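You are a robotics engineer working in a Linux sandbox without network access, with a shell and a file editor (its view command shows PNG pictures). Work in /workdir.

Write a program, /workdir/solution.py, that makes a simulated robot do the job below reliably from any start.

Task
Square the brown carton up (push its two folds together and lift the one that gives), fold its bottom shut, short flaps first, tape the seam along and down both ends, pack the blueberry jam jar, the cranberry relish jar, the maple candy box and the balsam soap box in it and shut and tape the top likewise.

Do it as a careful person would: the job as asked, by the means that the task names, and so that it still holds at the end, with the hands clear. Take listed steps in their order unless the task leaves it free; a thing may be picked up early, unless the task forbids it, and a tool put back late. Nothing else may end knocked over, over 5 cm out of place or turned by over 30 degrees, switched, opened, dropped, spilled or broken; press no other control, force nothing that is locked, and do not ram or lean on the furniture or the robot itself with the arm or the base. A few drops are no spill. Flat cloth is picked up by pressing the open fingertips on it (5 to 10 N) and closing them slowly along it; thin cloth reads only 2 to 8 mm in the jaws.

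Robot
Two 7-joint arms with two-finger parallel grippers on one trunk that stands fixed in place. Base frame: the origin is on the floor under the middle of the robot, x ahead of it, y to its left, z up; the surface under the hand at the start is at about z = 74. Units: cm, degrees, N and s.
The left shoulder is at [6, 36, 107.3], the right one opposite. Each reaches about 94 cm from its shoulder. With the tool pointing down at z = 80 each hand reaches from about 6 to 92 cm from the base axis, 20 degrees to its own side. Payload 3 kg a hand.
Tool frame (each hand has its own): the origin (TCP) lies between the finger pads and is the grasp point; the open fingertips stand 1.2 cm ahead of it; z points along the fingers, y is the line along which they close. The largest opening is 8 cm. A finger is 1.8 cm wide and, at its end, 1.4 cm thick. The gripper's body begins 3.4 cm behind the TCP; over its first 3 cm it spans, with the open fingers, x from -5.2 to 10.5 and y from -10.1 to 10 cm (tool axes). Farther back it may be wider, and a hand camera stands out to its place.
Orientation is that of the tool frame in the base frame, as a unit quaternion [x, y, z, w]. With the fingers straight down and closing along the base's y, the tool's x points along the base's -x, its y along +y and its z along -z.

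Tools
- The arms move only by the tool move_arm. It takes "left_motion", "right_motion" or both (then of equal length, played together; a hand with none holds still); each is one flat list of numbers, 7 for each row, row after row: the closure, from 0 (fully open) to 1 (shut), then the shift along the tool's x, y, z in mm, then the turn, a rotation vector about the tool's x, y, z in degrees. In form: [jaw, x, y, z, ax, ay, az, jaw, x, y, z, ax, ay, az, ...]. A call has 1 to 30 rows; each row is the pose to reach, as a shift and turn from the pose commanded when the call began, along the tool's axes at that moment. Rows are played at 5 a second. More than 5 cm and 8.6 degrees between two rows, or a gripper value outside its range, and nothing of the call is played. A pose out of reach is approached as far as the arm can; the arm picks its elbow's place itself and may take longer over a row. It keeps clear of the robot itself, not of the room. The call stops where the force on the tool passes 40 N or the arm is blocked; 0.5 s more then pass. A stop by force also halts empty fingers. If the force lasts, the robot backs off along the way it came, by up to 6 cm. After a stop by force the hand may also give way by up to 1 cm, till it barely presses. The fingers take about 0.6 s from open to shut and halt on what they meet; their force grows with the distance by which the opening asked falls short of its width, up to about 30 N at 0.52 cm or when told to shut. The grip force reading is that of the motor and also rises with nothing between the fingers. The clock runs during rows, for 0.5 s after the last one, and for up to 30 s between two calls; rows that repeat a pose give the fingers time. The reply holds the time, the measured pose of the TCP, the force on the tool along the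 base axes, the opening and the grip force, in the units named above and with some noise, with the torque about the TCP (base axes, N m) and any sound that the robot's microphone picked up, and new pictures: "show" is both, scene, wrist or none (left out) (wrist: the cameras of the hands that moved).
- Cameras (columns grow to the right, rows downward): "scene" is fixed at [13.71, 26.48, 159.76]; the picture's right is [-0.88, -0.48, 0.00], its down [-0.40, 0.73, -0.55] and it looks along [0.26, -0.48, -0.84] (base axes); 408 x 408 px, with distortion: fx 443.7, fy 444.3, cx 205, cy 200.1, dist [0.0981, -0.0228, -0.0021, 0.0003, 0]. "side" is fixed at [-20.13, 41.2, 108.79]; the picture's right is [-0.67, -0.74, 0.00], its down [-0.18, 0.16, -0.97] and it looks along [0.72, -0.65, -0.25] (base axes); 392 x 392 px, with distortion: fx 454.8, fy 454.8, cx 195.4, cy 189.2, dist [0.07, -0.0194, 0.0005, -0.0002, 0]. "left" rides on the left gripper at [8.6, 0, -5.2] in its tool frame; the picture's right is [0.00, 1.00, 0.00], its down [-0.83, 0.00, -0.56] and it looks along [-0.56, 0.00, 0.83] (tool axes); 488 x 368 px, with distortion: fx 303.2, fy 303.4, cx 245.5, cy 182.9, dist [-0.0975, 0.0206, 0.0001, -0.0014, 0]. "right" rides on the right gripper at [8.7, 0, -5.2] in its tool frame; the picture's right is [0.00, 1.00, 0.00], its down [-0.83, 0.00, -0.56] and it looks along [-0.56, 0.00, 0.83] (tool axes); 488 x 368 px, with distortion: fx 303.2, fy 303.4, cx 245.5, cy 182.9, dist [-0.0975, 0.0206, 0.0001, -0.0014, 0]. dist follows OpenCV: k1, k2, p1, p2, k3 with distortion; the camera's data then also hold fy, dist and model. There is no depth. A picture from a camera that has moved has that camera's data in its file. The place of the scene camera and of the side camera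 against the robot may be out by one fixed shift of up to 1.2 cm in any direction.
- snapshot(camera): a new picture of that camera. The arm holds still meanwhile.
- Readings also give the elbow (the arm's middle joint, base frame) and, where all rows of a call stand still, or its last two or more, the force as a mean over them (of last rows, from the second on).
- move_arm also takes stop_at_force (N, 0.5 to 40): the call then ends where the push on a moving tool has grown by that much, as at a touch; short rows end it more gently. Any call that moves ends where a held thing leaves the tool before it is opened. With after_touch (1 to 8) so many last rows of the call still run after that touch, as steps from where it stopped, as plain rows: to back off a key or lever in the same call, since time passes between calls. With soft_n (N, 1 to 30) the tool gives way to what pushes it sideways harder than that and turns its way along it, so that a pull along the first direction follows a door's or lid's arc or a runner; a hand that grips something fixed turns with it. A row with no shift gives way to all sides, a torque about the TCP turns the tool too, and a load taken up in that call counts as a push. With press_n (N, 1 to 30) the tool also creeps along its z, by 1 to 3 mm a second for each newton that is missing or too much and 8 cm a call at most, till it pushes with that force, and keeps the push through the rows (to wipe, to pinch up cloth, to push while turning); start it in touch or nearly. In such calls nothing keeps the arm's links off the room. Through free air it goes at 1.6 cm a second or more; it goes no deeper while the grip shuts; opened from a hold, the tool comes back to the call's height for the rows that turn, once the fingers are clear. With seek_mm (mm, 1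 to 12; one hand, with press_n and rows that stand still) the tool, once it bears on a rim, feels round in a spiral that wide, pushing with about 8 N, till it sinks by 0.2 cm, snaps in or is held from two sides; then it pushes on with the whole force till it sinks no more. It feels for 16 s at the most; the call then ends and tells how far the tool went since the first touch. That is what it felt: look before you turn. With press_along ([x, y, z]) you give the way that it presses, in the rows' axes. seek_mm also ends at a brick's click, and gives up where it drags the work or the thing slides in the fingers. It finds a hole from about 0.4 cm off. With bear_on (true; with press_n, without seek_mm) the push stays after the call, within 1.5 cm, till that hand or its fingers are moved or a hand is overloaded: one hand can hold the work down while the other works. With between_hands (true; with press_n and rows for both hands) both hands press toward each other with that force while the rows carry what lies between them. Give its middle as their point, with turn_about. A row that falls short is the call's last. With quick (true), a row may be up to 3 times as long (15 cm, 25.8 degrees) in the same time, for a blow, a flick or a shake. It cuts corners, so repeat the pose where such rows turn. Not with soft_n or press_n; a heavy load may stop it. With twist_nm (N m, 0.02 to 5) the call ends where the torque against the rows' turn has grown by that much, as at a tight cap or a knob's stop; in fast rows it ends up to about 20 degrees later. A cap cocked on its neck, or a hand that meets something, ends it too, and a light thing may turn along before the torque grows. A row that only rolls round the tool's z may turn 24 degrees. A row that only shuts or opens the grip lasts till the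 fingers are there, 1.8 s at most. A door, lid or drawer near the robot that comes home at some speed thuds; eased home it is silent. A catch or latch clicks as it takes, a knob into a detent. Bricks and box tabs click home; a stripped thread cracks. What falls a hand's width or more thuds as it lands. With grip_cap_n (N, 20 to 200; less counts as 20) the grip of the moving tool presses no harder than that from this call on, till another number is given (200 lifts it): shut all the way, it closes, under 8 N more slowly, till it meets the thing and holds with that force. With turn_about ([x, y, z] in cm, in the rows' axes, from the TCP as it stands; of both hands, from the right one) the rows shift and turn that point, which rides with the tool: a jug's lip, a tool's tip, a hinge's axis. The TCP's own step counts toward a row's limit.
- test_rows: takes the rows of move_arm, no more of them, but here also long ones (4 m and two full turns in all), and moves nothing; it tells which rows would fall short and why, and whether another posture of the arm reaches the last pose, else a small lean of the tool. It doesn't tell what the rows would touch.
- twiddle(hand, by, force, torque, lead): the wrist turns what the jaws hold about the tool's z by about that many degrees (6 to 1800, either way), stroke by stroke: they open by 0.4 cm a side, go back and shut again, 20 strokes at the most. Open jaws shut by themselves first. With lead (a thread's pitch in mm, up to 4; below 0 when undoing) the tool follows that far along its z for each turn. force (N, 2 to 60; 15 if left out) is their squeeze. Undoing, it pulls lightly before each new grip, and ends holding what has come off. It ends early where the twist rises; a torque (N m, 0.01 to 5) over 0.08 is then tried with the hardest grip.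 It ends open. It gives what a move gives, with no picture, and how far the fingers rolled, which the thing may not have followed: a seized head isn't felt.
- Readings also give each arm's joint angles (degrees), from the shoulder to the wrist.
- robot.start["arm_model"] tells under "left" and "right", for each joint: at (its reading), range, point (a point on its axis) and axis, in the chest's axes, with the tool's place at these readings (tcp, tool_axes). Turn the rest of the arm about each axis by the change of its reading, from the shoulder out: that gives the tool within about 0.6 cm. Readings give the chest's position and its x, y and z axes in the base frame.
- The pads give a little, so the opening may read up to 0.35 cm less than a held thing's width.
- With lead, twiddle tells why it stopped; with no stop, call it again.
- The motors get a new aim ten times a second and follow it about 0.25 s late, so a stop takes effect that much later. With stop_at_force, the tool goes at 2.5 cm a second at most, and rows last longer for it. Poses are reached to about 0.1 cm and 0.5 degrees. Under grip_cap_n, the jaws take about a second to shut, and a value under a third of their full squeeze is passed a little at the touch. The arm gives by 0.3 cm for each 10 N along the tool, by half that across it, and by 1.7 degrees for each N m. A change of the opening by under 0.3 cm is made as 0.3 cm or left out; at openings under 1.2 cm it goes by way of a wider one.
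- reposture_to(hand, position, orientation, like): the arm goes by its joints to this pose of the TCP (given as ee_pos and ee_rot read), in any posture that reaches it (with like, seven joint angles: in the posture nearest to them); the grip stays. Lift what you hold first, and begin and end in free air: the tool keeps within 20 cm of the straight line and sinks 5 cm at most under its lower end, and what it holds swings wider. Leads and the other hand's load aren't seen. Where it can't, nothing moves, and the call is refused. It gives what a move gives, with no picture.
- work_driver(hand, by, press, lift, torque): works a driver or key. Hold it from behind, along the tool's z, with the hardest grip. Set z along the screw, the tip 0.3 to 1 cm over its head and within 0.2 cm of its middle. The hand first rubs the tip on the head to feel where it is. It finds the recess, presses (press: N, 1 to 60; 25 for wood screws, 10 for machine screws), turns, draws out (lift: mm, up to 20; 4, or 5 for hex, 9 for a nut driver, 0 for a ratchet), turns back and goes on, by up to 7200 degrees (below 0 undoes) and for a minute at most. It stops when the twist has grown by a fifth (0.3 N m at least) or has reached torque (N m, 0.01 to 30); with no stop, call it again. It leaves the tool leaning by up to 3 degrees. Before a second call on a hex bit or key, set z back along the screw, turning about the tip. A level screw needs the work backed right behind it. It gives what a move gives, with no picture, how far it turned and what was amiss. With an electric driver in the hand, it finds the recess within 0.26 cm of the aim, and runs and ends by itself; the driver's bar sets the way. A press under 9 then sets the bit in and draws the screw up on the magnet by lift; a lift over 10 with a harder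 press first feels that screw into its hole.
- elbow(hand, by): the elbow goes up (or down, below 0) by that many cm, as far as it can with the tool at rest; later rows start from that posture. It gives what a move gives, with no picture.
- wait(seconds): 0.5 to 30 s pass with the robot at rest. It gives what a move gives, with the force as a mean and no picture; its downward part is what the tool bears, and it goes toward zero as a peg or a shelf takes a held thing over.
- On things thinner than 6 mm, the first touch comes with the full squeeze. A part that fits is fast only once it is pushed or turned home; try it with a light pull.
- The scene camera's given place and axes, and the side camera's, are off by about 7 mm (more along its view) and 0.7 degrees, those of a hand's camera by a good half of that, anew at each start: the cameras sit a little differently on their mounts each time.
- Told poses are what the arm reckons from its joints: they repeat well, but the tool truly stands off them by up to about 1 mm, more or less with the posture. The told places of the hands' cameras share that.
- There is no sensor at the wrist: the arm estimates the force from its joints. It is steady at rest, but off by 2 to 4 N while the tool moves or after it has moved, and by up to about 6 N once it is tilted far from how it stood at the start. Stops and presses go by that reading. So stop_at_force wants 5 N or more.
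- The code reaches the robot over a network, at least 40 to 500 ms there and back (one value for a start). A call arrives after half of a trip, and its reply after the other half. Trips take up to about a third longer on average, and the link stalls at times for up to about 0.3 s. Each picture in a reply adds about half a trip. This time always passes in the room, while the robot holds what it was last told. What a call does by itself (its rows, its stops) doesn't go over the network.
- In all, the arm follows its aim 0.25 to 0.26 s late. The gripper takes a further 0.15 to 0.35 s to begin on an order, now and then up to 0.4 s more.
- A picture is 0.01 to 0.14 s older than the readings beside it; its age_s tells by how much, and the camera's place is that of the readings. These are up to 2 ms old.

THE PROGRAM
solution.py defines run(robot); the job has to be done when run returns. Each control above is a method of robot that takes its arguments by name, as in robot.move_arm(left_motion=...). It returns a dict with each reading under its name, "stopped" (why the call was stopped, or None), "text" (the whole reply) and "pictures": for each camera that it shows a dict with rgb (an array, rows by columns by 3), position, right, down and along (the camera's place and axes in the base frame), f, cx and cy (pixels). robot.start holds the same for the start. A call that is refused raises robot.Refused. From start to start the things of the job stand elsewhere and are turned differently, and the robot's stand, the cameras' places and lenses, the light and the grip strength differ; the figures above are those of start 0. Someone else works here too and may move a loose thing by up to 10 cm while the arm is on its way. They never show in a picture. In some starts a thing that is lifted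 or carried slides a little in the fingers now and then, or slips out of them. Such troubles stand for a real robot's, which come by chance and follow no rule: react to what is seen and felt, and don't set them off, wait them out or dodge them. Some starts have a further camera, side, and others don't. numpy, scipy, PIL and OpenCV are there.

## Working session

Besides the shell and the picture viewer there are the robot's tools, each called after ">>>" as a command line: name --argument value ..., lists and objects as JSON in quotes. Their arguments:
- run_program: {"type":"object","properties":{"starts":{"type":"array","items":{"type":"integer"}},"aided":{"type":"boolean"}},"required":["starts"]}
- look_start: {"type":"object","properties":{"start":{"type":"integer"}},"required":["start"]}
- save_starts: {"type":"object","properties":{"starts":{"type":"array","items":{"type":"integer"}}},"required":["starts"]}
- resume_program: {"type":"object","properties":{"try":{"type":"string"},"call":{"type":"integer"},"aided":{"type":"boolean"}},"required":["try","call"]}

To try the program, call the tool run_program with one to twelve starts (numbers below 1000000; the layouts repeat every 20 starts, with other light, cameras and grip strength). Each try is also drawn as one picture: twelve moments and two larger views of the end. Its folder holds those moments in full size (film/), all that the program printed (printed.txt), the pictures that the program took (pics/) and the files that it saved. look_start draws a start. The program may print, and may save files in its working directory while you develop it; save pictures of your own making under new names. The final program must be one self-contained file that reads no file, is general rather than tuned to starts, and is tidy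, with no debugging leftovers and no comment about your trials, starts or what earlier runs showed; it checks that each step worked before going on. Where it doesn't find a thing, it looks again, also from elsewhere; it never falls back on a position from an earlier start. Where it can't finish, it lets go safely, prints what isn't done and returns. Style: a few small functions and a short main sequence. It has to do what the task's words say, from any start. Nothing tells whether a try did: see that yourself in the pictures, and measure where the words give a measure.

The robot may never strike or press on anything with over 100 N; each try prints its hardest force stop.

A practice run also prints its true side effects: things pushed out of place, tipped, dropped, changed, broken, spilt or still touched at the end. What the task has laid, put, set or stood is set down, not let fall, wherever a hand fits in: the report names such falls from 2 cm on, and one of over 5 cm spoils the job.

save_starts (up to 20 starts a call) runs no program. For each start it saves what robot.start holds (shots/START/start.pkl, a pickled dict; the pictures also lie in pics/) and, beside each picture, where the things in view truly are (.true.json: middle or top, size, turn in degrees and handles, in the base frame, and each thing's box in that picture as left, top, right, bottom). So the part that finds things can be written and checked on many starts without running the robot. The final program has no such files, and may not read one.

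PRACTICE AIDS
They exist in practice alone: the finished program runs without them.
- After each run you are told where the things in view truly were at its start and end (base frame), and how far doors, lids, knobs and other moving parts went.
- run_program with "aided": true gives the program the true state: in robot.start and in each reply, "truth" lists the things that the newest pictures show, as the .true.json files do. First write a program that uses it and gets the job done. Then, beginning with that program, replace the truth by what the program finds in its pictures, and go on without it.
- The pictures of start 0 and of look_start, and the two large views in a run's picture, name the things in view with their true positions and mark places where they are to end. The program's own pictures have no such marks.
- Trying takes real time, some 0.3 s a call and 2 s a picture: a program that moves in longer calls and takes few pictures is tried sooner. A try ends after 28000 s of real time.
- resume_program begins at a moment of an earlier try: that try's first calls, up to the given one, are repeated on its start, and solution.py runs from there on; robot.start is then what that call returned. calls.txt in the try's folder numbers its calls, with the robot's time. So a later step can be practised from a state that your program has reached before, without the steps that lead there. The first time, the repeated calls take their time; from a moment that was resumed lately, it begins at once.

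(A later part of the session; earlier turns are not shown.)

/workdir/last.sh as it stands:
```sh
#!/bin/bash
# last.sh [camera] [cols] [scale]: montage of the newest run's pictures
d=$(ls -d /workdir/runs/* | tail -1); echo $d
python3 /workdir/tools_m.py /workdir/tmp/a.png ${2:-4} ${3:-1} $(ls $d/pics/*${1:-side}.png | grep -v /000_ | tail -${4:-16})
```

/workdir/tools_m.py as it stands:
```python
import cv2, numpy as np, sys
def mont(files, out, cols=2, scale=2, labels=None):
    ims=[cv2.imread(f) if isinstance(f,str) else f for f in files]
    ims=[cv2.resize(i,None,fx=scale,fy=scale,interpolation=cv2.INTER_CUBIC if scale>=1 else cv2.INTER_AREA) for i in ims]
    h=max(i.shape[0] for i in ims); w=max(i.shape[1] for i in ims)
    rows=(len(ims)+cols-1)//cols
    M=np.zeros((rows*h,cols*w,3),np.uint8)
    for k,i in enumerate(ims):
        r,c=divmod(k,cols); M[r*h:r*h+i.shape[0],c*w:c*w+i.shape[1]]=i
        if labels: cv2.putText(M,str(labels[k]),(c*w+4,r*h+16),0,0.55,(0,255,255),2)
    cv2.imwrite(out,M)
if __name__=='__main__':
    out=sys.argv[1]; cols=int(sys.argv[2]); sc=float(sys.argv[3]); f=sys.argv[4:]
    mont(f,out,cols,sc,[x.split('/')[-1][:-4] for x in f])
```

>>> resume_program --try "runs/015_start14" --call 12 --aided true

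```text
start 14: the program ran to its end; ended at 63 s after 21 calls; force stops 0; side effects: none; picture: runs/019_start14/film.png
truly, at the start (base frame, cm): brown carton middle [47.6, -17.6, 74.2], turned -94.0 degrees; blueberry jam jar middle [63.4, 6.1, 76.8], turned 159.0 degrees; brown carton inside top [42.7, -17.3, 81.8], turned -94.0 degrees; cranberry relish jar middle [64.2, 14.7, 76.8], turned -90.0 degrees; maple candy box middle [42.0, 3.3, 75.5], turned -137.0 degrees; balsam soap box middle [44.9, 17.2, 75.5], turned -153.0 degrees; brown carton back wall middle [46.5, -32.6, 75.1], turned to 178.0 degrees (shut 90.0, open 0.0); brown carton back bottom flap middle [37.1, -31.9, 75.1], turned to 0.0 degrees (shut 90.0, open 0.0); brown carton right wall middle [46.2, -36.1, 74.4], turned to 2.0 degrees (shut 90.0, open 0.0); brown carton back top flap middle [55.8, -33.3, 75.1], turned to 0.0 degrees (shut 90.0, open 0.0); brown carton right bottom flap middle [37.2, -35.4, 74.4], turned to -0.0 degrees (shut 90.0, open 0.0); brown carton left wall middle [47.9, -14.1, 74.8], turned to 2.0 degrees (shut 90.0, open 0.0); brown carton front bottom flap middle [38.3, -16.9, 74.2], turned to 0.0 degrees (shut 90.0, open 0.0); brown carton left bottom flap middle [38.9, -13.4, 74.8], turned to 0.0 degrees (shut 90.0, open 0.0); brown carton right top flap middle [55.2, -36.8, 74.4], turned to -0.0 degrees (shut 90.0, open 0.0); brown carton front top flap middle [57.0, -18.3, 74.2], turned to 0.0 degrees (shut 90.0, open 0.0)
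truly, at the end (base frame, cm): brown carton middle [38.2, -19.4, 87.1], turned -85.0 degrees; blueberry jam jar middle [63.4, 6.1, 76.8], turned 159.0 degrees; cranberry relish jar middle [64.2, 14.7, 76.8], turned -90.0 degrees; maple candy box middle [42.0, 3.3, 75.5], turned -137.0 degrees; balsam soap box middle [44.9, 17.2, 75.5], turned -153.0 degrees; brown carton left bottom flap middle [44.9, -9.8, 96.1], turned to -0.1 degrees (shut 90.0, open 0.0); brown carton back bottom flap middle [53.3, -22.4, 96.5], turned to 0.0 degrees (shut 90.0, open 0.0); brown carton right bottom flap middle [46.6, -32.0, 96.1], turned to -0.0 degrees (shut 90.0, open 0.0); brown carton front bottom flap middle [38.2, -19.4, 96.5], turned to 0.2 degrees (shut 90.0, open 0.0); brown carton left wall middle [44.9, -9.8, 87.1], turned to 73.7 degrees (shut 90.0, open 0.0); brown carton back wall middle [53.3, -22.4, 87.1], turned to 106.3 degrees (shut 90.0, open 0.0); brown carton right wall middle [46.6, -32.1, 87.1], turned to 73.7 degrees (shut 90.0, open 0.0); brown carton left top flap middle [44.9, -9.8, 78.2], turned to 0.0 degrees (shut 90.0, open 0.0); brown carton back top flap middle [53.3, -22.4, 77.8], turned to 0.1 degrees (shut 90.0, open 0.0); brown carton right top flap middle [46.6, -32.0, 78.2], turned to -0.0 degrees (shut 90.0, open 0.0); brown carton front top flap middle [38.2, -19.4, 77.8], turned to 0.3 degrees (shut 90.0, open 0.0)
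truly, parts that move: brown carton back wall turns from 90 (shut) to 0 (open) degrees: 178 at the start, 45 to 178 on the way, 106.3 at the end; brown carton back bottom flap turns from 90 (shut) to 0 (open) degrees: 0 at the start, 0 to 0 on the way, 0 at the end; brown carton right wall turns from 90 (shut) to 0 (open) degrees: 2 at the start, 2 to 135 on the way, 73.7 at the end; brown carton back top flap turns from 90 (shut) to 0 (open) degrees: 0 at the start, 0 to 0.1 on the way, 0.1 at the end; brown carton right bottom flap turns from 90 (shut) to 0 (open) degrees: -0 at the start, -0 to -0 on the way, -0 at the end; brown carton left wall turns from 90 (shut) to 0 (open) degrees: 2 at the start, 2 to 135 on the way, 73.7 at the end; brown carton front bottom flap turns from 90 (shut) to 0 (open) degrees: 0 at the start, 0 to 0.2 on the way, 0.2 at the end; brown carton left bottom flap turns from 90 (shut) to 0 (open) degrees: 0 at the start, -2.2 to 0.1 on the way, -0.1 at the end
98 -45.   105.02] err [-0.02  0.    0.02] 0.1 F[-1.7 -0.5 -1.4] o6.91 g0.0 [-18, -69, 100, 146, 30, 19, 56] [0, -35, -14, 154, -9, 60, -7]
 t=42.9 | l [31.17 -7.54 89.3 ] err [-0.02  0.07 -0.09] 0.1 F[ 0.9 -0.4  0.6] o2.79 g0.0 | r [ 39.99 -45.   105.03] err [-0.01  0.    0.03] 0.1 F[-1.2 -1.  -1.9] o6.91 g0.0 [-26, -60, 105, 147, -8, 12, 90] [0, -35, -14, 154, -9, 60, -7]
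pre babo=0 bato=0 bawa=98 frbo=0 lebo=0 leto=0 lewa=82 ribo=-0 rito=-0 riwa=82 ([47.4, -17.9, 74.2], -94.0, 0) ([42.4, -17.5, 81.8], -94.0)
 t=45.9 | l [36.33 -7.48 86.2 ] err [ 0.03  0.06 -0.04] 0.2 F[ 0.  -1.5  0.9] o2.79 g0.1 | r [ 39.98 -45.01 105.03] err [-0.02 -0.01  0.03] 0.1 F[-0.9 -0.8 -1.8] o6.91 g0.0 [-39, -63, 109, 142, -16, 5, 96] [0, -35, -14, 154, -9, 60, -7]
in babo=0 bato=0 bawa=98 frbo=0 frto=0 lebo=0 leto=0 lewa=82 ribo=-0 riwa=82 ([47.4, -17.9, 74.2], -94.0, 0) ([42.4, -17.5, 81.8], -94.0)
 t=48.9 | l [36.33 -7.48 86.21] err [ 0.03  0.06 -0.03] 0.2 F[ 0.2 -1.9  0.2] o0.33 g25.0 | r [ 39.99 -45.01 105.02] err [-0.01 -0.01  0.02] 0.1 F[-0.9 -0.9 -1.8] o6.91 g0.0 [-39, -62, 109, 142, -16, 5, 96] [0, -35, -14, 154, -9, 60, -7]
30 t=51.7 | l [38.92 -8.49 97.5 ] err [-0.01  0.01 -0.  ] 0.2 F[ 0.6  0.  -0.2] o0.33 g24.8 | r [ 39.98 -45.02 105.02] err [-0.02 -0.02  0.02] 0.1 F[-1.2 -1.2 -1.8] o6.91 g0.1 [-46, -17, 103, 134, -18, 30, 64] [0, -35, -14, 154, -9, 60, -7]
30 babo=0 bato=0 bawa=96 frbo=0 frto=0 lebo=-1 leto=0 lewa=84 ribo=-0 riwa=84 ([42.6, -18.2, 80.9], -93.0, 30) ([42.1, -18.5, 90.0], -93.0)
60 t=54.2 | l [ 43.71  -9.59 102.14] err [ 0.    0.02 -0.03] 0.3 F[-1.5 -1.4 -0.2] o0.33 g25.0 | r [ 39.98 -45.   105.03] err [-0.02  0.    0.03] 0.1 F[-0.9 -1.1 -2.4] o6.91 g0.0 [-78, -21, 123, 109, 17, 65, 28] [0, -35, -14, 154, -9, 60, -7]
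60 babo=0 bato=0 bawa=99 frbo=0 frto=0 lebo=-2 leto=0 lewa=81 ribo=-0 rito=-0 riwa=81 ([39.2, -18.6, 85.6], -91.0, 59) None
90 t=56.9 | l [ 49.08 -10.65  99.38] err [ 0.03  0.12 -0.02] 0.3 F[-2.6 -1.5  0.7] o0.33 g25.1 | r [ 40.01 -45.03 105.01] err [ 0.01 -0.03  0.01] 0.1 F[-0.6 -1.9 -3.3] o6.91 g0.1 [-110, -46, 137, 71, 39, 105, 16] [0, -35, -14, 154, -9, 60, -7]
90 babo=0 bato=0 bawa=106 frbo=0 frto=0 lebo=-1 leto=0 lewa=74 ribo=-0 rito=-0 riwa=74 ([38.2, -19.4, 87.3], -85.0, 89) None
open babo=0 bato=0 bawa=106 frbo=0 frto=0 lebo=-0 leto=0 lewa=74 ribo=-0 rito=-0 riwa=74 ([38.2, -19.4, 87.1], -85.0, 90) None
free babo=0 bato=0 bawa=106 frbo=0 frto=0 lebo=-0 leto=0 lewa=74 ribo=-0 rito=-0 riwa=74 ([38.2, -19.4, 87.1], -85.0, 90) None
```

```bash
cd /workdir && ./last.sh "[sl][ie][df][et]" 5 0.8 10; cat $(ls -d runs/* | tail -1)/printed.txt | cut -c1-250 | head -14
```

```text
/workdir/runs/019_start14
 babo=0 bato=0 bawa=98 frto=0 lebo=0 leto=0 lewa=82 ribo=-0 rito=-0 riwa=82 ([47.4, -17.9, 74.2], -94.0, 0) ([42.4, -17.5, 81.8], -94.0)
  cand [-23. -72. 109. 145.  33.  15.  59.] [-102.  -56.  118.   69.   53.  113.   10.] 27 [-19.  17. 115.] 15
  cand [  -7.   85.   85.  143. -135.  124.  117.] [  0.  66.  76.  71. -36. 104.  58.] 2 [ 38.  31. 109.] -14
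 t=40.6 | l [31.18 -7.64 95.43] err [0. 0. 0.] 0.0 F[ 1.4 -1.6 -1.4] o2.79 g0.1 | r [ 39.98 -45.   105.02] err [-0.02  0.    0.02] 0.1 F[-1.7 -0.5 -1.4] o6.91 g0.0 [-18, -69, 100, 146, 30, 19, 56] [0, -35, -14, 154, -9, 60, -7]
 t=42.9 | l [31.17 -7.54 89.3 ] err [-0.02  0.07 -0.09] 0.1 F[ 0.9 -0.4  0.6] o2.79 g0.0 | r [ 39.99 -45.   105.03] err [-0.01  0.    0.03] 0.1 F[-1.2 -1.  -1.9] o6.91 g0.0 [-26, -60, 105, 147, -8, 12, 90] [0, -35, -14, 154, -9, 60, -7]
pre babo=0 bato=0 bawa=98 frbo=0 lebo=0 leto=0 lewa=82 ribo=-0 rito=-0 riwa=82 ([47.4, -17.9, 74.2], -94.0, 0) ([42.4, -17.5, 81.8], -94.0)
 t=45.9 | l [36.33 -7.48 86.2 ] err [ 0.03  0.06 -0.04] 0.2 F[ 0.  -1.5  0.9] o2.79 g0.1 | r [ 39.98 -45.01 105.03] err [-0.02 -0.01  0.03] 0.1 F[-0.9 -0.8 -1.8] o6.91 g0.0 [-39, -63, 109, 142, -16, 5, 96] [0, -35, -14, 154, -9, 60, -7]
in babo=0 bato=0 bawa=98 frbo=0 frto=0 lebo=0 leto=0 lewa=82 ribo=-0 riwa=82 ([47.4, -17.9, 74.2], -94.0, 0) ([42.4, -17.5, 81.8], -94.0)
 t=48.9 | l [36.33 -7.48 86.21] err [ 0.03  0.06 -0.03] 0.2 F[ 0.2 -1.9  0.2] o0.33 g25.0 | r [ 39.99 -45.01 105.02] err [-0.01 -0.01  0.02] 0.1 F[-0.9 -0.9 -1.8] o6.91 g0.0 [-39, -62, 109, 142, -16, 5, 96] [0, -35, -14, 154, -9, 60, -7]
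30 t=51.7 | l [38.92 -8.49 97.5 ] err [-0.01  0.01 -0.  ] 0.2 F[ 0.6  0.  -0.2] o0.33 g24.8 | r [ 39.98 -45.02 105.02] err [-0.02 -0.02  0.02] 0.1 F[-1.2 -1.2 -1.8] o6.91 g0.1 [-46, -17, 103, 134, -18, 30, 64] [0, -35, -14, 154, -9, 60, -7]
30 babo=0 bato=0 bawa=96 frbo=0 frto=0 lebo=-1 leto=0 lewa=84 ribo=-0 riwa=84 ([42.6, -18.2, 80.9], -93.0, 30) ([42.1, -18.5, 90.0], -93.0)
60 t=54.2 | l [ 43.71  -9.59 102.14] err [ 0.    0.02 -0.03] 0.3 F[-1.5 -1.4 -0.2] o0.33 g25.0 | r [ 39.98 -45.   105.03] err [-0.02  0.    0.03] 0.1 F[-0.9 -1.1 -2.4] o6.91 g0.0 [-78, -21, 123, 109, 17, 65, 28] [0, -35, -14, 154, -9, 60, -7]
60 babo=0 bato=0 bawa=99 frbo=0 frto=0 lebo=-2 leto=0 lewa=81 ribo=-0 rito=-0 riwa=81 ([39.2, -18.6, 85.6], -91.0, 59) None
90 t=56.9 | l [ 49.08 -10.65  99.38] err [ 0.03  0.12 -0.02] 0.3 F[-2.6 -1.5  0.7] o0.33 g25.1 | r [ 40.01 -45.03 105.01] err [ 0.01 -0.03  0.01] 0.1 F[-0.6 -1.9 -3.3] o6.91 g0.1 [-110, -46, 137, 71, 39, 105, 16] [0, -35, -14, 154, -9, 60, -7]
```

View /workdir/tmp/a.png

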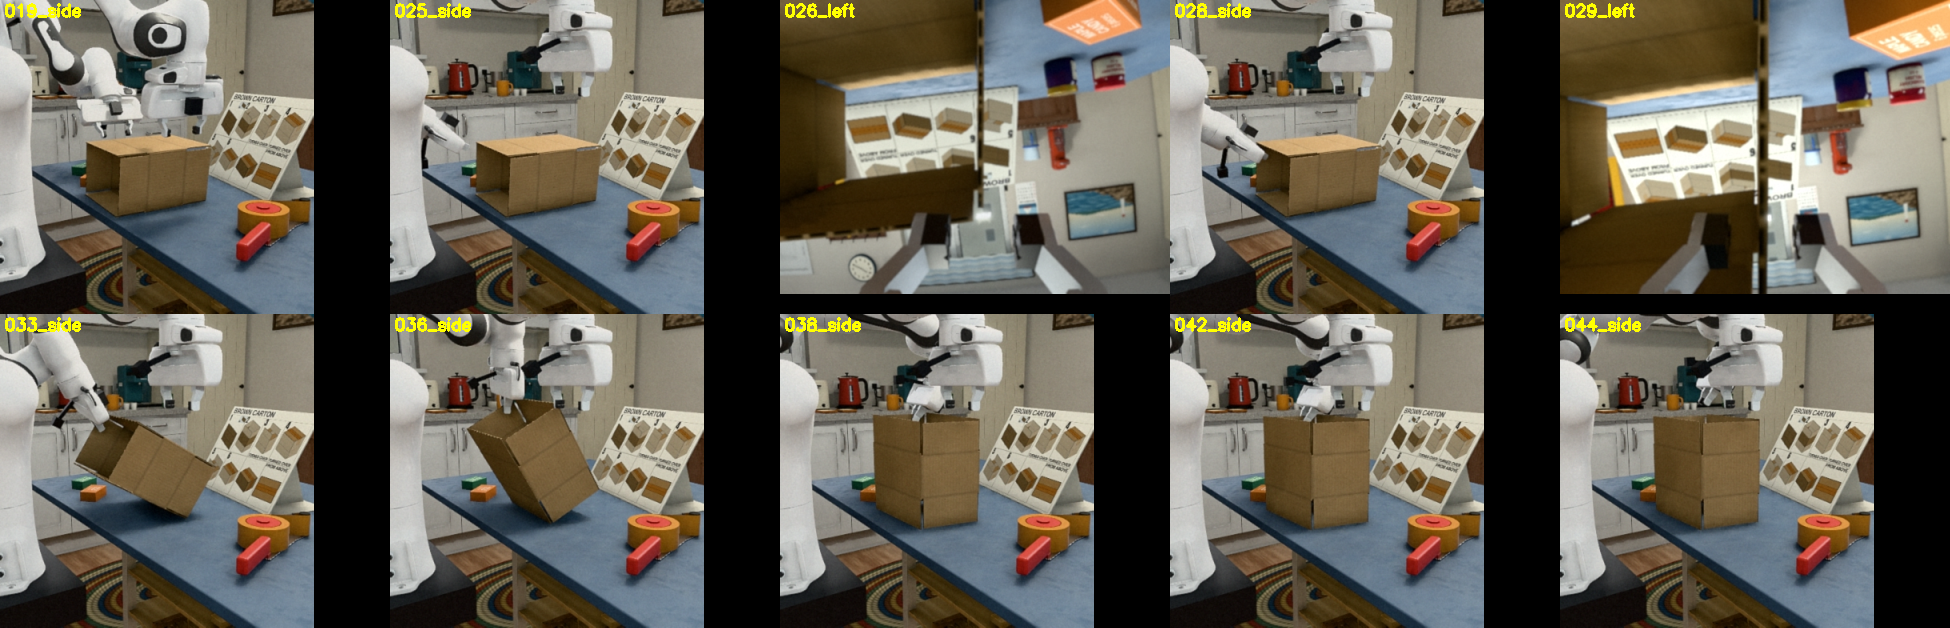

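```bash
cd /workdir && cat lib0.py && cat ebase.py && cat e8.py && cat mk.sh last.sh
```

```text
import numpy as np, cv2, json, time
from scipy.spatial.transform import Rotation as Rot
np.set_printoptions(precision=2, suppress=True, linewidth=160)
X,Y,Z=np.eye(3)
def V(*a): return np.array(a,float)
def unit(v): v=np.asarray(v,float); return v/np.linalg.norm(v)
def rot(axis,deg): return Rot.from_rotvec(unit(axis)*np.radians(deg)).as_matrix()
def frame(z,y):
    z=unit(z); y=np.asarray(y,float); y=unit(y-z*(y@z)); return np.column_stack([np.cross(y,z),y,z])
def frame_zx(z,x):
    z=unit(z); x=np.asarray(x,float); x=unit(x-z*(x@z)); return np.column_stack([x,np.cross(z,x),z])
DOWN=frame(-Z,Y)
def down(yaw=0): return rot(Z,yaw)@DOWN
def rv(R): return np.degrees(Rot.from_matrix(R).as_rotvec())
class Rig:
    def __init__(s,robot):
        s.r=robot; s.last=robot.start; s.cmd={}; s.jaw={}; s.truth={}; s.fresh={'left':1,'right':1}
        for h in('left','right'):
            s.sync(h); s.jaw[h]=float(np.clip(1-s.last[h+'_opening']/8,0,1)) if s.last[h+'_gripper_force']<3 else 1.0
        s.note(robot.start)
    def note(s,r):
        if 'left_ee_pos' in r: s.last=r
        for t in r.get('truth') or []: s.truth[t['name']]=t
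        return r
    def pos(s,h): return np.array(s.last[h+'_ee_pos'])
    def R(s,h): return Rot.from_quat(s.last[h+'_ee_rot']).as_matrix()
    def F(s,h): return np.array(s.last[h+'_contact_force'])
    def sync(s,h): s.cmd[h]=(s.pos(h),s.R(h))
    def move(s,step=3.0,turn=8.0,show=None,**kw):
        """left/right: list of waypoints (pos,R,jaw), None keeps"""
        ways={h:kw.pop(h) for h in('left','right') if h in kw}
        n=max(len(w) for w in ways.values()); cur={h:(*s.cmd[h],s.jaw[h]) for h in ways}; rows={h:[] for h in ways}
        for i in range(n):
            nxt={}; k=1
            for h,w in ways.items():
                p=w[i] if i<len(w) else (None,None,None)
                p=tuple(p)+(None,)*(3-len(p))
                nxt[h]=tuple(c if q is None else q for c,q in zip(cur[h],p))
                k=max(k,np.linalg.norm(nxt[h][0]-cur[h][0])/step,np.linalg.norm(rv(cur[h][1].T@nxt[h][1]))/turn)
            k=int(np.ceil(k-1e-6))
            for h in ways:
                (p0,R0,j0),(p1,R1,j1)=cur[h],nxt[h]; w=Rot.from_matrix(R0.T@R1).as_rotvec()
                for t in np.arange(1,k+1)/k: rows[h].append((p0+(p1-p0)*t,R0@Rot.from_rotvec(w*t).as_matrix(),j0+(j1-j0)*t))
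            cur=nxt
        N=len(next(iter(rows.values())))
        for a in range(0,N,30):
            args=dict(kw)
            if show and a+30>=N: args['show']=show
            for h in ways:
                p0,R0=s.cmd[h]
                args[h+'_motion']=[float(v) for p,R,j in rows[h][a:a+30] for v in(j,*(R0.T@(p-p0)*10),*rv(R0.T@R))]
            r=s.note(s.r.move_arm(**args))
            for h in ways:
                p,R,j=rows[h][a:a+30][-1]; s.jaw[h]=j
                s.cmd[h]=(p,R)
                if r['stopped'] or 'press_n' in kw or 'soft_n' in kw: s.sync(h)
                elif s.fresh.pop(h,0) and np.linalg.norm(s.pos(h)-p)>0.2 and np.linalg.norm(s.F(h))<5: s.sync(h)
                elif s.extra(r): print('TEXT',s.extra(r)); s.sync(h) if (np.linalg.norm(s.pos(h)-p)>0.7 or np.linalg.norm(rv(s.R(h).T@R))>3) else None
            if r['stopped']:
                for h in('left','right'): s.sync(h)
                print('STOP',r['stopped'],s.extra(r)); break
        return r
    def go(s,h,p=None,R=None,j=None,**kw): return s.move(**{h:[(p,R,j)]},**kw)
    def grip(s,h,j,n=4,**kw): 
        s.jaw[h]=j
        return s.move(**{h:[(None,None,j)]*n},**kw)
    def snap(s,c): return s.note(s.r.snapshot(camera=c))['pictures'][c]
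    def repose(s,h,p,R,like=None):
        kw={} if like is None else {'like':[float(v) for v in like]}
        r=s.note(s.r.reposture_to(hand=h,position=[float(v) for v in p],orientation=[float(v) for v in Rot.from_matrix(R).as_quat()],**kw)); s.sync(h); return r
    def say(s,tag=''):
        l=s.last
        print(f"{tag} t={l['time']}",*[f"| {h[0]} {s.pos(h)} err {s.pos(h)-s.cmd[h][0]} {np.linalg.norm(rv(s.R(h).T@s.cmd[h][1])):.1f} F{s.F(h)} o{l[h+'_opening']} g{l[h+'_gripper_force']}" for h in('left','right')],*([[round(v) for v in l[h+'_joint angles']] for h in('left','right')] if s.joints else []))
    joints=True
    def look_from(s,h,eye,target,up=None):
        """put the wrist camera at eye, looking at target; up = rough tool x"""
        a=unit(np.asarray(target,float)-eye); u=-X if up is None else np.asarray(up,float)
        u=unit(u-a*(u@a))
        z=0.83*a+0.56*u; x=0.83*u-0.56*a; R=frame_zx(z,x)
        return np.asarray(eye,float)-R@V(8.7,0,-5.2),R
    def extra(s,r): return [l for l in r['text'].split('\n') if not l.startswith(('time','left_','right_','chest','left joints','right joints','pictures','stops so far','stopped in'))]
    def tr(s,tag='',cams=('scene',)):
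        s.truth={}
        for c in cams: s.snap(c)
        o=[]
        for n,t in s.truth.items():
            n=n.replace('brown carton','').strip()
            if 'now' in t: o.append(''.join(w[:2] for w in n.replace(' flap','').split())+f"={t['now']:.0f}")
        t=s.truth.get('brown carton'); i=s.truth.get('brown carton inside')
        print(tag,' '.join(sorted(o)),t and (t['centre'],t['yaw'],t['tilt']),i and (i['top'],i['yaw']))
sn=lambda d:np.sin(np.radians(d)); cs=lambda d:np.cos(np.radians(d))
H=('left','right'); SG={'left':-1,'right':1}
def hd(yaw): return V(cs(yaw),sn(yaw),0)
def square(g):
    t=g.truth['brown carton']; u=hd(t['yaw']); tt=np.cross(Z,u); C=V(*t['centre'][:2],74)
    R0=frame_zx(-Z,-u); RR=rot(tt,6)@R0
    def L(th,d,lean):
        RL=rot(tt,-lean)@R0; h=0.25+1.8*sn(lean)
        uu=(h-0.35)*cs(th)/sn(th)-0.35/sn(th) if h-0.35>0.35*cs(th) else min(0,-0.35*sn(th)+(0.35*cs(th)-h+0.35)*sn(lean)/cs(lean))
        return (C+u*(-11+d+uu)+Z*h-RL@V(-0.9,0,1.2),RL,0.15)
    def Rr(th,d,press=0):
        z=0.35+15*sn(th)+(max(0,-0.35*cs(th)))
        return (C+u*(11+15*cs(th)-d)+Z*(z-press)-RR@V(0.9,0,1.2),RR,0.15)
    l,r=L(2,-1,3),Rr(2,-1)
    g.move(left=[(l[0]+Z*12,*l[1:])],right=[(r[0]+Z*12,*r[1:])],step=4.5)
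    g.move(left=[l],right=[r],step=2)
    def arc(S,step=0.6):
        r=g.move(left=[L(th,d,le) for th,d,le,p in S],right=[Rr(th,d,p) for th,d,le,p in S],step=step); g.say(S[-1])
        assert not r['stopped']
    arc([(2,1.0,3,0)]*3,0.5)
    arc([(10,0.9,3,0),(15,0.6,3,0),(20,0.4,3,0),(20,0.4,3,0)],0.6)
    arc([(30,0.3,3,0),(40,0.2,8,0.05),(50,0.15,17,0.1),(60,0.15,24,0.1),(70,0.1,30,0.15),(80,0.1,30,0.15),(88,0.1,30,0.15)],0.8)
    p=g.cmd['left'][0]; q=g.cmd['right'][0]
    g.move(left=[(p-u*2+Z*2,),(p-u*6+Z*14,)],right=[(q,),(q,)],step=1.5); g.tr('held',cams=('side',))
    g.move(right=[Rr(th,0,0.35) for th in range(90,136,5)]+[Rr(135,0,0.35)]*4,step=0.9); g.say(); g.tr('over',cams=('side',))
    g.move(right=[Rr(th,0,0.1) for th in range(130,84,-5)],step=0.9); g.say()
    q=g.cmd['right'][0]
    g.move(right=[(q+u*2+Z*1,),(q+u*6+Z*5,)],step=1.5); g.tr('free',cams=('side',))
def clamp_pose(h,c,u,w,gap,jaw=0.25):
    tilt={'left':44,'right':62}[h]
    n=-SG[h]*u; f=-SG[h]; R=frame_zx(n*sn(tilt)+w*cs(tilt),f*(-n*cs(tilt)+w*sn(tilt)))
    return (c-n*(11.35+gap)-R@V(-0.9*f,0,1.2),R,jaw)
def turn(g,c0,yaw0,c1,yaw1,half0,half1,off0,off1,sign=1):
    """sign 1: the near end goes up. half0/1: half heights before/after; off0/1: grip height over the middle before/after"""
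    def at(c,yaw,ga,gap,z):
        u=hd(yaw); t=np.cross(Z,u); M=rot(u,-sign*ga)
        m=V(*c[:2],74+z)+M@(Z*off0-sign*t*off1); w=M@rot(u,25 if sign>0 else -65)@-Z
        return {h:clamp_pose(h,m,u,w,gap) for h in H}
    def play(W,**kw):
        r=g.move(**{h:[w[h] for w in W] for h in H},**kw); g.say(); assert not r['stopped'] and not g.extra(r)
    play([at(c0,yaw0,0,4,half0+8)],step=4)
    play([at(c0,yaw0,0,1.5,half0)],step=2)
    play([at(c0,yaw0,0,-0.4,half0)]*2,step=0.5)
    c0=np.array(c0[:2]);c1=np.array(c1[:2])
    play([at(c0+(c1-c0)*a/90,yaw0+(yaw1-yaw0)*a/90,a,-0.4,half0*cs(a)+half1*sn(a)+1.5) for a in range(0,91,10)],step=1.5,turn=5)
    g.tr('turned',cams=('side',))
    play([at(c1,yaw1,90,-0.4,half1+0.1)]*2,step=0.5); g.tr('down',cams=('side',))
    play([at(c1,yaw1,90,0.6,half1+0.1),at(c1,yaw1,90,3,half1+1)],step=0.6)
    play([at(c1,yaw1,90,5,half1+12)],step=3); g.tr('free',cams=('side',))
def skew(a): return np.array([[0,-a[2],a[1]],[a[2],0,-a[0]],[-a[1],a[0],0]])
class Arm:
    def __init__(s,start,h):
        m=start['arm_model'][h]; s.h=h
        s.at=np.array(m['at']); s.ax=np.array([unit(a) for a in m['axis']]); s.pt=np.array(m['point'])+np.array(start['chest position'])
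        s.rng=np.array(m['range']); s.tcp=np.array(m['tcp'])+np.array(start['chest position']); s.T=np.array(m['tool_axes']).T
        s.K=[skew(a) for a in s.ax]; s.K2=[k@k for k in s.K]
    def fk(s,q):
        R=np.eye(3); p=np.zeros(3); A=np.zeros((7,3)); P=np.zeros((7,3)); d=np.radians(q-s.at); sn=np.sin(d); cs=1-np.cos(d)
        for i in range(7):
            A[i]=R@s.ax[i]; P[i]=R@s.pt[i]+p
            R=R@(np.eye(3)+sn[i]*s.K[i]+cs[i]*s.K2[i]); p=P[i]-R@s.pt[i]
        return R@s.tcp+p,R@s.T,A,P
    def ik(s,p,R,q,n=60,mid=0.0):
        q=np.array(q,float); c=s.rng.mean(1); w=(s.rng[:,1]-s.rng[:,0])/2
        for it in range(n):
            p0,R0,A,P=s.fk(q); M=R@R0.T
            e=np.r_[p-p0,20*Rot.from_matrix(M).as_rotvec()]
            ok=np.linalg.norm(e)<0.05
            if ok and (not mid or it>n//2): break
            J=np.vstack([np.cross(A,p0-P).T,20*A.T]); Ji=J.T@np.linalg.inv(J@J.T+0.5*np.eye(6))
            dq=Ji@e
            if mid and it<=n//2:
                x=(q-c)/w; g=-mid*x**7*3; dq+=g-np.linalg.pinv(J)@(J@g)
            m=np.abs(dq).max(); dq*=min(1,0.3/max(m,1e-9))
            q=np.clip(q+np.degrees(dq),s.rng[:,0],s.rng[:,1])
        return q,np.linalg.norm(e)
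    def margin(s,q): return np.minimum(q-s.rng[:,0],s.rng[:,1]-q).min()
    def sols(s,p,R,n=30,seed=0):
        rg=np.random.default_rng(seed); out=[]
        for i in range(n):
            q0=s.rng[:,0]+(0.1+0.8*rg.random(7))*(s.rng[:,1]-s.rng[:,0]); q0[0]*=0.5;q0[2]*=0.6
            q,e=s.ik(p,R,q0,60,0.3)
            if e<0.1 and not any(np.abs(q-o).max()<25 for o in out): out.append(q)
        return sorted(out,key=lambda q:-s.margin(q))
    def track(s,path,q,mid=0.0):
        Q=[]
        for p,R in path:
            q,e=s.ik(p,R,q,12,mid)
            if e>0.3: return Q,False
            Q.append(q)
        return Q,True
def posture(g,h,path,n=16):
    a=Arm(g.r.start,h); best=None
    for q in a.sols(*path[0][:2],n=n):
        Q,ok=a.track([p[:2] for p in path],q,0.1)
        if not ok: continue
        el=np.array([a.fk(x)[3][3] for x in Q]); m=min(a.margin(x) for x in Q)
        s=min(m,25)-0.03*np.abs(q-g.last[h+'_joint angles']).sum()-max(0,110-el[:,2].min())
        print('  cand',q.round(),Q[-1].round(),round(m),el[0].round(),round(s))
        if best is None or s>best[0]: best=(s,Q[0])
    return best[1]
def run(robot):
    g=Rig(robot); g.tr('',('side',)); t=g.truth['brown carton']; u=hd(t['yaw']); tt=np.cross(Z,u); C=V(*t['centre'][:2],74); th=g.truth['brown carton left wall']['now']
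    up=cs(th)*u+sn(th)*Z
    grip=C-11*u+0.35*Z+up*12.0-np.cross(tt,up)*0.17*0-u*0.17-tt*11.8
    R=frame_zx(sn(58)*tt-cs(58)*up,-tt*cs(58)-up*sn(58))
    mid=C+Z*7.85
    def at(ga,lift=0.4,j=1):
        M=rot(u,-ga); return (V(44,-20,74)*ga/90+C*(1-ga/90)+Z*(7.85*cs(ga)+13.2*sn(ga)+lift)+M@(grip-mid),M@R,j)
    pre=(grip-R[:,2]*6,R,0.65)
    g.move(left=[(g.pos('left')+Z*10,None,0.65)],right=[(V(40,-45,105),DOWN)],step=4)
    q=posture(g,'left',[pre,(grip,R)]+[at(a) for a in range(0,91,10)])
    g.repose('left',pre[0]+Z*6,R,q); g.say(); g.move(left=[pre]); g.say(); g.tr('pre',('side','left'))
    g.move(left=[(grip,R,0.65)],step=1); g.say(); g.tr('in',('side','left'))
    g.grip('left',1,5); g.say()
    for a in(30,60,90):
        g.move(left=[at(b) for b in range(a-30,a+1,10)],step=1.5,turn=5); g.say(a); g.tr(a,('side',))
    g.move(left=[at(90,0)]); g.grip('left',0.7,5); g.tr('open',('side',))
    p,R=g.cmd['left']; g.move(left=[(p-R[:,2]*6,)]); g.tr('free',('side',))
    json.dump(g.truth,open('truth.json','w'))
#!/bin/bash
cat "$@" > /workdir/solution.py
#!/bin/bash
# last.sh [camera] [cols] [scale]: montage of the newest run's pictures
d=$(ls -d /workdir/runs/* | tail -1); echo $d
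python3 /workdir/tools_m.py /workdir/tmp/a.png ${2:-4} ${3:-1} $(ls $d/pics/*${1:-side}.png | grep -v /000_ | tail -${4:-16})
```

```bash
cd /workdir && ls runs && cat runs/019_start14/calls.txt && tail -40 runs/019_start14/printed.txt && ls runs/019_start14/pics runs/019_start14/film
```

```text
002_start5
003_start18
004_start14
005_start14
006_start14
007_start14
008_start0
009_start14
010_start14
011_start14
012_start14
013_start14
014_start14
015_start14
016_start14
017_start14
018_start14
019_start14
1 3.6 s move_arm
2 5.6 s move_arm
3 7.6 s move_arm
4 10.6 s move_arm
5 16.7 s move_arm
6 19.7 s move_arm
7 19.9 s snapshot
8 25.4 s move_arm
9 25.7 s snapshot
10 30.5 s move_arm
11 32.5 s move_arm
12 32.8 s snapshot
13 33.2 s snapshot
14 36.7 s move_arm
15 40.6 s reposture_to
16 42.9 s move_arm
17 43.1 s snapshot
18 43.5 s snapshot
19 45.9 s move_arm
20 46.1 s snapshot
21 46.6 s snapshot
22 48.9 s move_arm
23 51.7 s move_arm
24 51.9 s snapshot
25 54.2 s move_arm
26 54.5 s snapshot
27 56.9 s move_arm
28 57.2 s snapshot
29 58.3 s move_arm
30 60.5 s move_arm
31 60.8 s snapshot
32 62.1 s move_arm
33 62.4 s snapshot
 babo=0 bato=0 bawa=98 frto=0 lebo=0 leto=0 lewa=82 ribo=-0 rito=-0 riwa=82 ([47.4, -17.9, 74.2], -94.0, 0) ([42.4, -17.5, 81.8], -94.0)
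  cand [-23. -72. 109. 145.  33.  15.  59.] [-102.  -56.  118.   69.   53.  113.   10.] 27 [-19.  17. 115.] 15
  cand [  -7.   85.   85.  143. -135.  124.  117.] [  0.  66.  76.  71. -36. 104.  58.] 2 [ 38.  31. 109.] -14
 t=40.6 | l [31.18 -7.64 95.43] err [0. 0. 0.] 0.0 F[ 1.4 -1.6 -1.4] o2.79 g0.1 | r [ 39.98 -45.   105.02] err [-0.02  0.    0.02] 0.1 F[-1.7 -0.5 -1.4] o6.91 g0.0 [-18, -69, 100, 146, 30, 19, 56] [0, -35, -14, 154, -9, 60, -7]
 t=42.9 | l [31.17 -7.54 89.3 ] err [-0.02  0.07 -0.09] 0.1 F[ 0.9 -0.4  0.6] o2.79 g0.0 | r [ 39.99 -45.   105.03] err [-0.01  0.    0.03] 0.1 F[-1.2 -1.  -1.9] o6.91 g0.0 [-26, -60, 105, 147, -8, 12, 90] [0, -35, -14, 154, -9, 60, -7]
pre babo=0 bato=0 bawa=98 frbo=0 lebo=0 leto=0 lewa=82 ribo=-0 rito=-0 riwa=82 ([47.4, -17.9, 74.2], -94.0, 0) ([42.4, -17.5, 81.8], -94.0)
 t=45.9 | l [36.33 -7.48 86.2 ] err [ 0.03  0.06 -0.04] 0.2 F[ 0.  -1.5  0.9] o2.79 g0.1 | r [ 39.98 -45.01 105.03] err [-0.02 -0.01  0.03] 0.1 F[-0.9 -0.8 -1.8] o6.91 g0.0 [-39, -63, 109, 142, -16, 5, 96] [0, -35, -14, 154, -9, 60, -7]
in babo=0 bato=0 bawa=98 frbo=0 frto=0 lebo=0 leto=0 lewa=82 ribo=-0 riwa=82 ([47.4, -17.9, 74.2], -94.0, 0) ([42.4, -17.5, 81.8], -94.0)
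 t=48.9 | l [36.33 -7.48 86.21] err [ 0.03  0.06 -0.03] 0.2 F[ 0.2 -1.9  0.2] o0.33 g25.0 | r [ 39.99 -45.01 105.02] err [-0.01 -0.01  0.02] 0.1 F[-0.9 -0.9 -1.8] o6.91 g0.0 [-39, -62, 109, 142, -16, 5, 96] [0, -35, -14, 154, -9, 60, -7]
30 t=51.7 | l [38.92 -8.49 97.5 ] err [-0.01  0.01 -0.  ] 0.2 F[ 0.6  0.  -0.2] o0.33 g24.8 | r [ 39.98 -45.02 105.02] err [-0.02 -0.02  0.02] 0.1 F[-1.2 -1.2 -1.8] o6.91 g0.1 [-46, -17, 103, 134, -18, 30, 64] [0, -35, -14, 154, -9, 60, -7]
30 babo=0 bato=0 bawa=96 frbo=0 frto=0 lebo=-1 leto=0 lewa=84 ribo=-0 riwa=84 ([42.6, -18.2, 80.9], -93.0, 30) ([42.1, -18.5, 90.0], -93.0)
60 t=54.2 | l [ 43.71  -9.59 102.14] err [ 0.    0.02 -0.03] 0.3 F[-1.5 -1.4 -0.2] o0.33 g25.0 | r [ 39.98 -45.   105.03] err [-0.02  0.    0.03] 0.1 F[-0.9 -1.1 -2.4] o6.91 g0.0 [-78, -21, 123, 109, 17, 65, 28] [0, -35, -14, 154, -9, 60, -7]
60 babo=0 bato=0 bawa=99 frbo=0 frto=0 lebo=-2 leto=0 lewa=81 ribo=-0 rito=-0 riwa=81 ([39.2, -18.6, 85.6], -91.0, 59) None
90 t=56.9 | l [ 49.08 -10.65  99.38] err [ 0.03  0.12 -0.02] 0.3 F[-2.6 -1.5  0.7] o0.33 g25.1 | r [ 40.01 -45.03 105.01] err [ 0.01 -0.03  0.01] 0.1 F[-0.6 -1.9 -3.3] o6.91 g0.1 [-110, -46, 137, 71, 39, 105, 16] [0, -35, -14, 154, -9, 60, -7]
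90 babo=0 bato=0 bawa=106 frbo=0 frto=0 lebo=-1 leto=0 lewa=74 ribo=-0 rito=-0 riwa=74 ([38.2, -19.4, 87.3], -85.0, 89) None
open babo=0 bato=0 bawa=106 frbo=0 frto=0 lebo=-0 leto=0 lewa=74 ribo=-0 rito=-0 riwa=74 ([38.2, -19.4, 87.1], -85.0, 90) None
free babo=0 bato=0 bawa=106 frbo=0 frto=0 lebo=-0 leto=0 lewa=74 ribo=-0 rito=-0 riwa=74 ([38.2, -19.4, 87.1], -85.0, 90) None
runs/019_start14/film:
00_20s.png
01_25s.png
02_25s.png
03_31s.png
04_37s.png
05_43s.png
06_43s.png
07_49s.png
08_54s.png
09_60s.png
10_60s.png
11_63s.png

runs/019_start14/pics:
018_side.json
018_side.png
019_side.json
019_side.png
025_side.json
025_side.png
026_left.json
026_left.png
028_side.json
028_side.png
029_left.json
029_left.png
033_side.json
033_side.png
036_side.json
036_side.png
038_side.json
038_side.png
042_side.json
042_side.png
044_side.json
044_side.png
```

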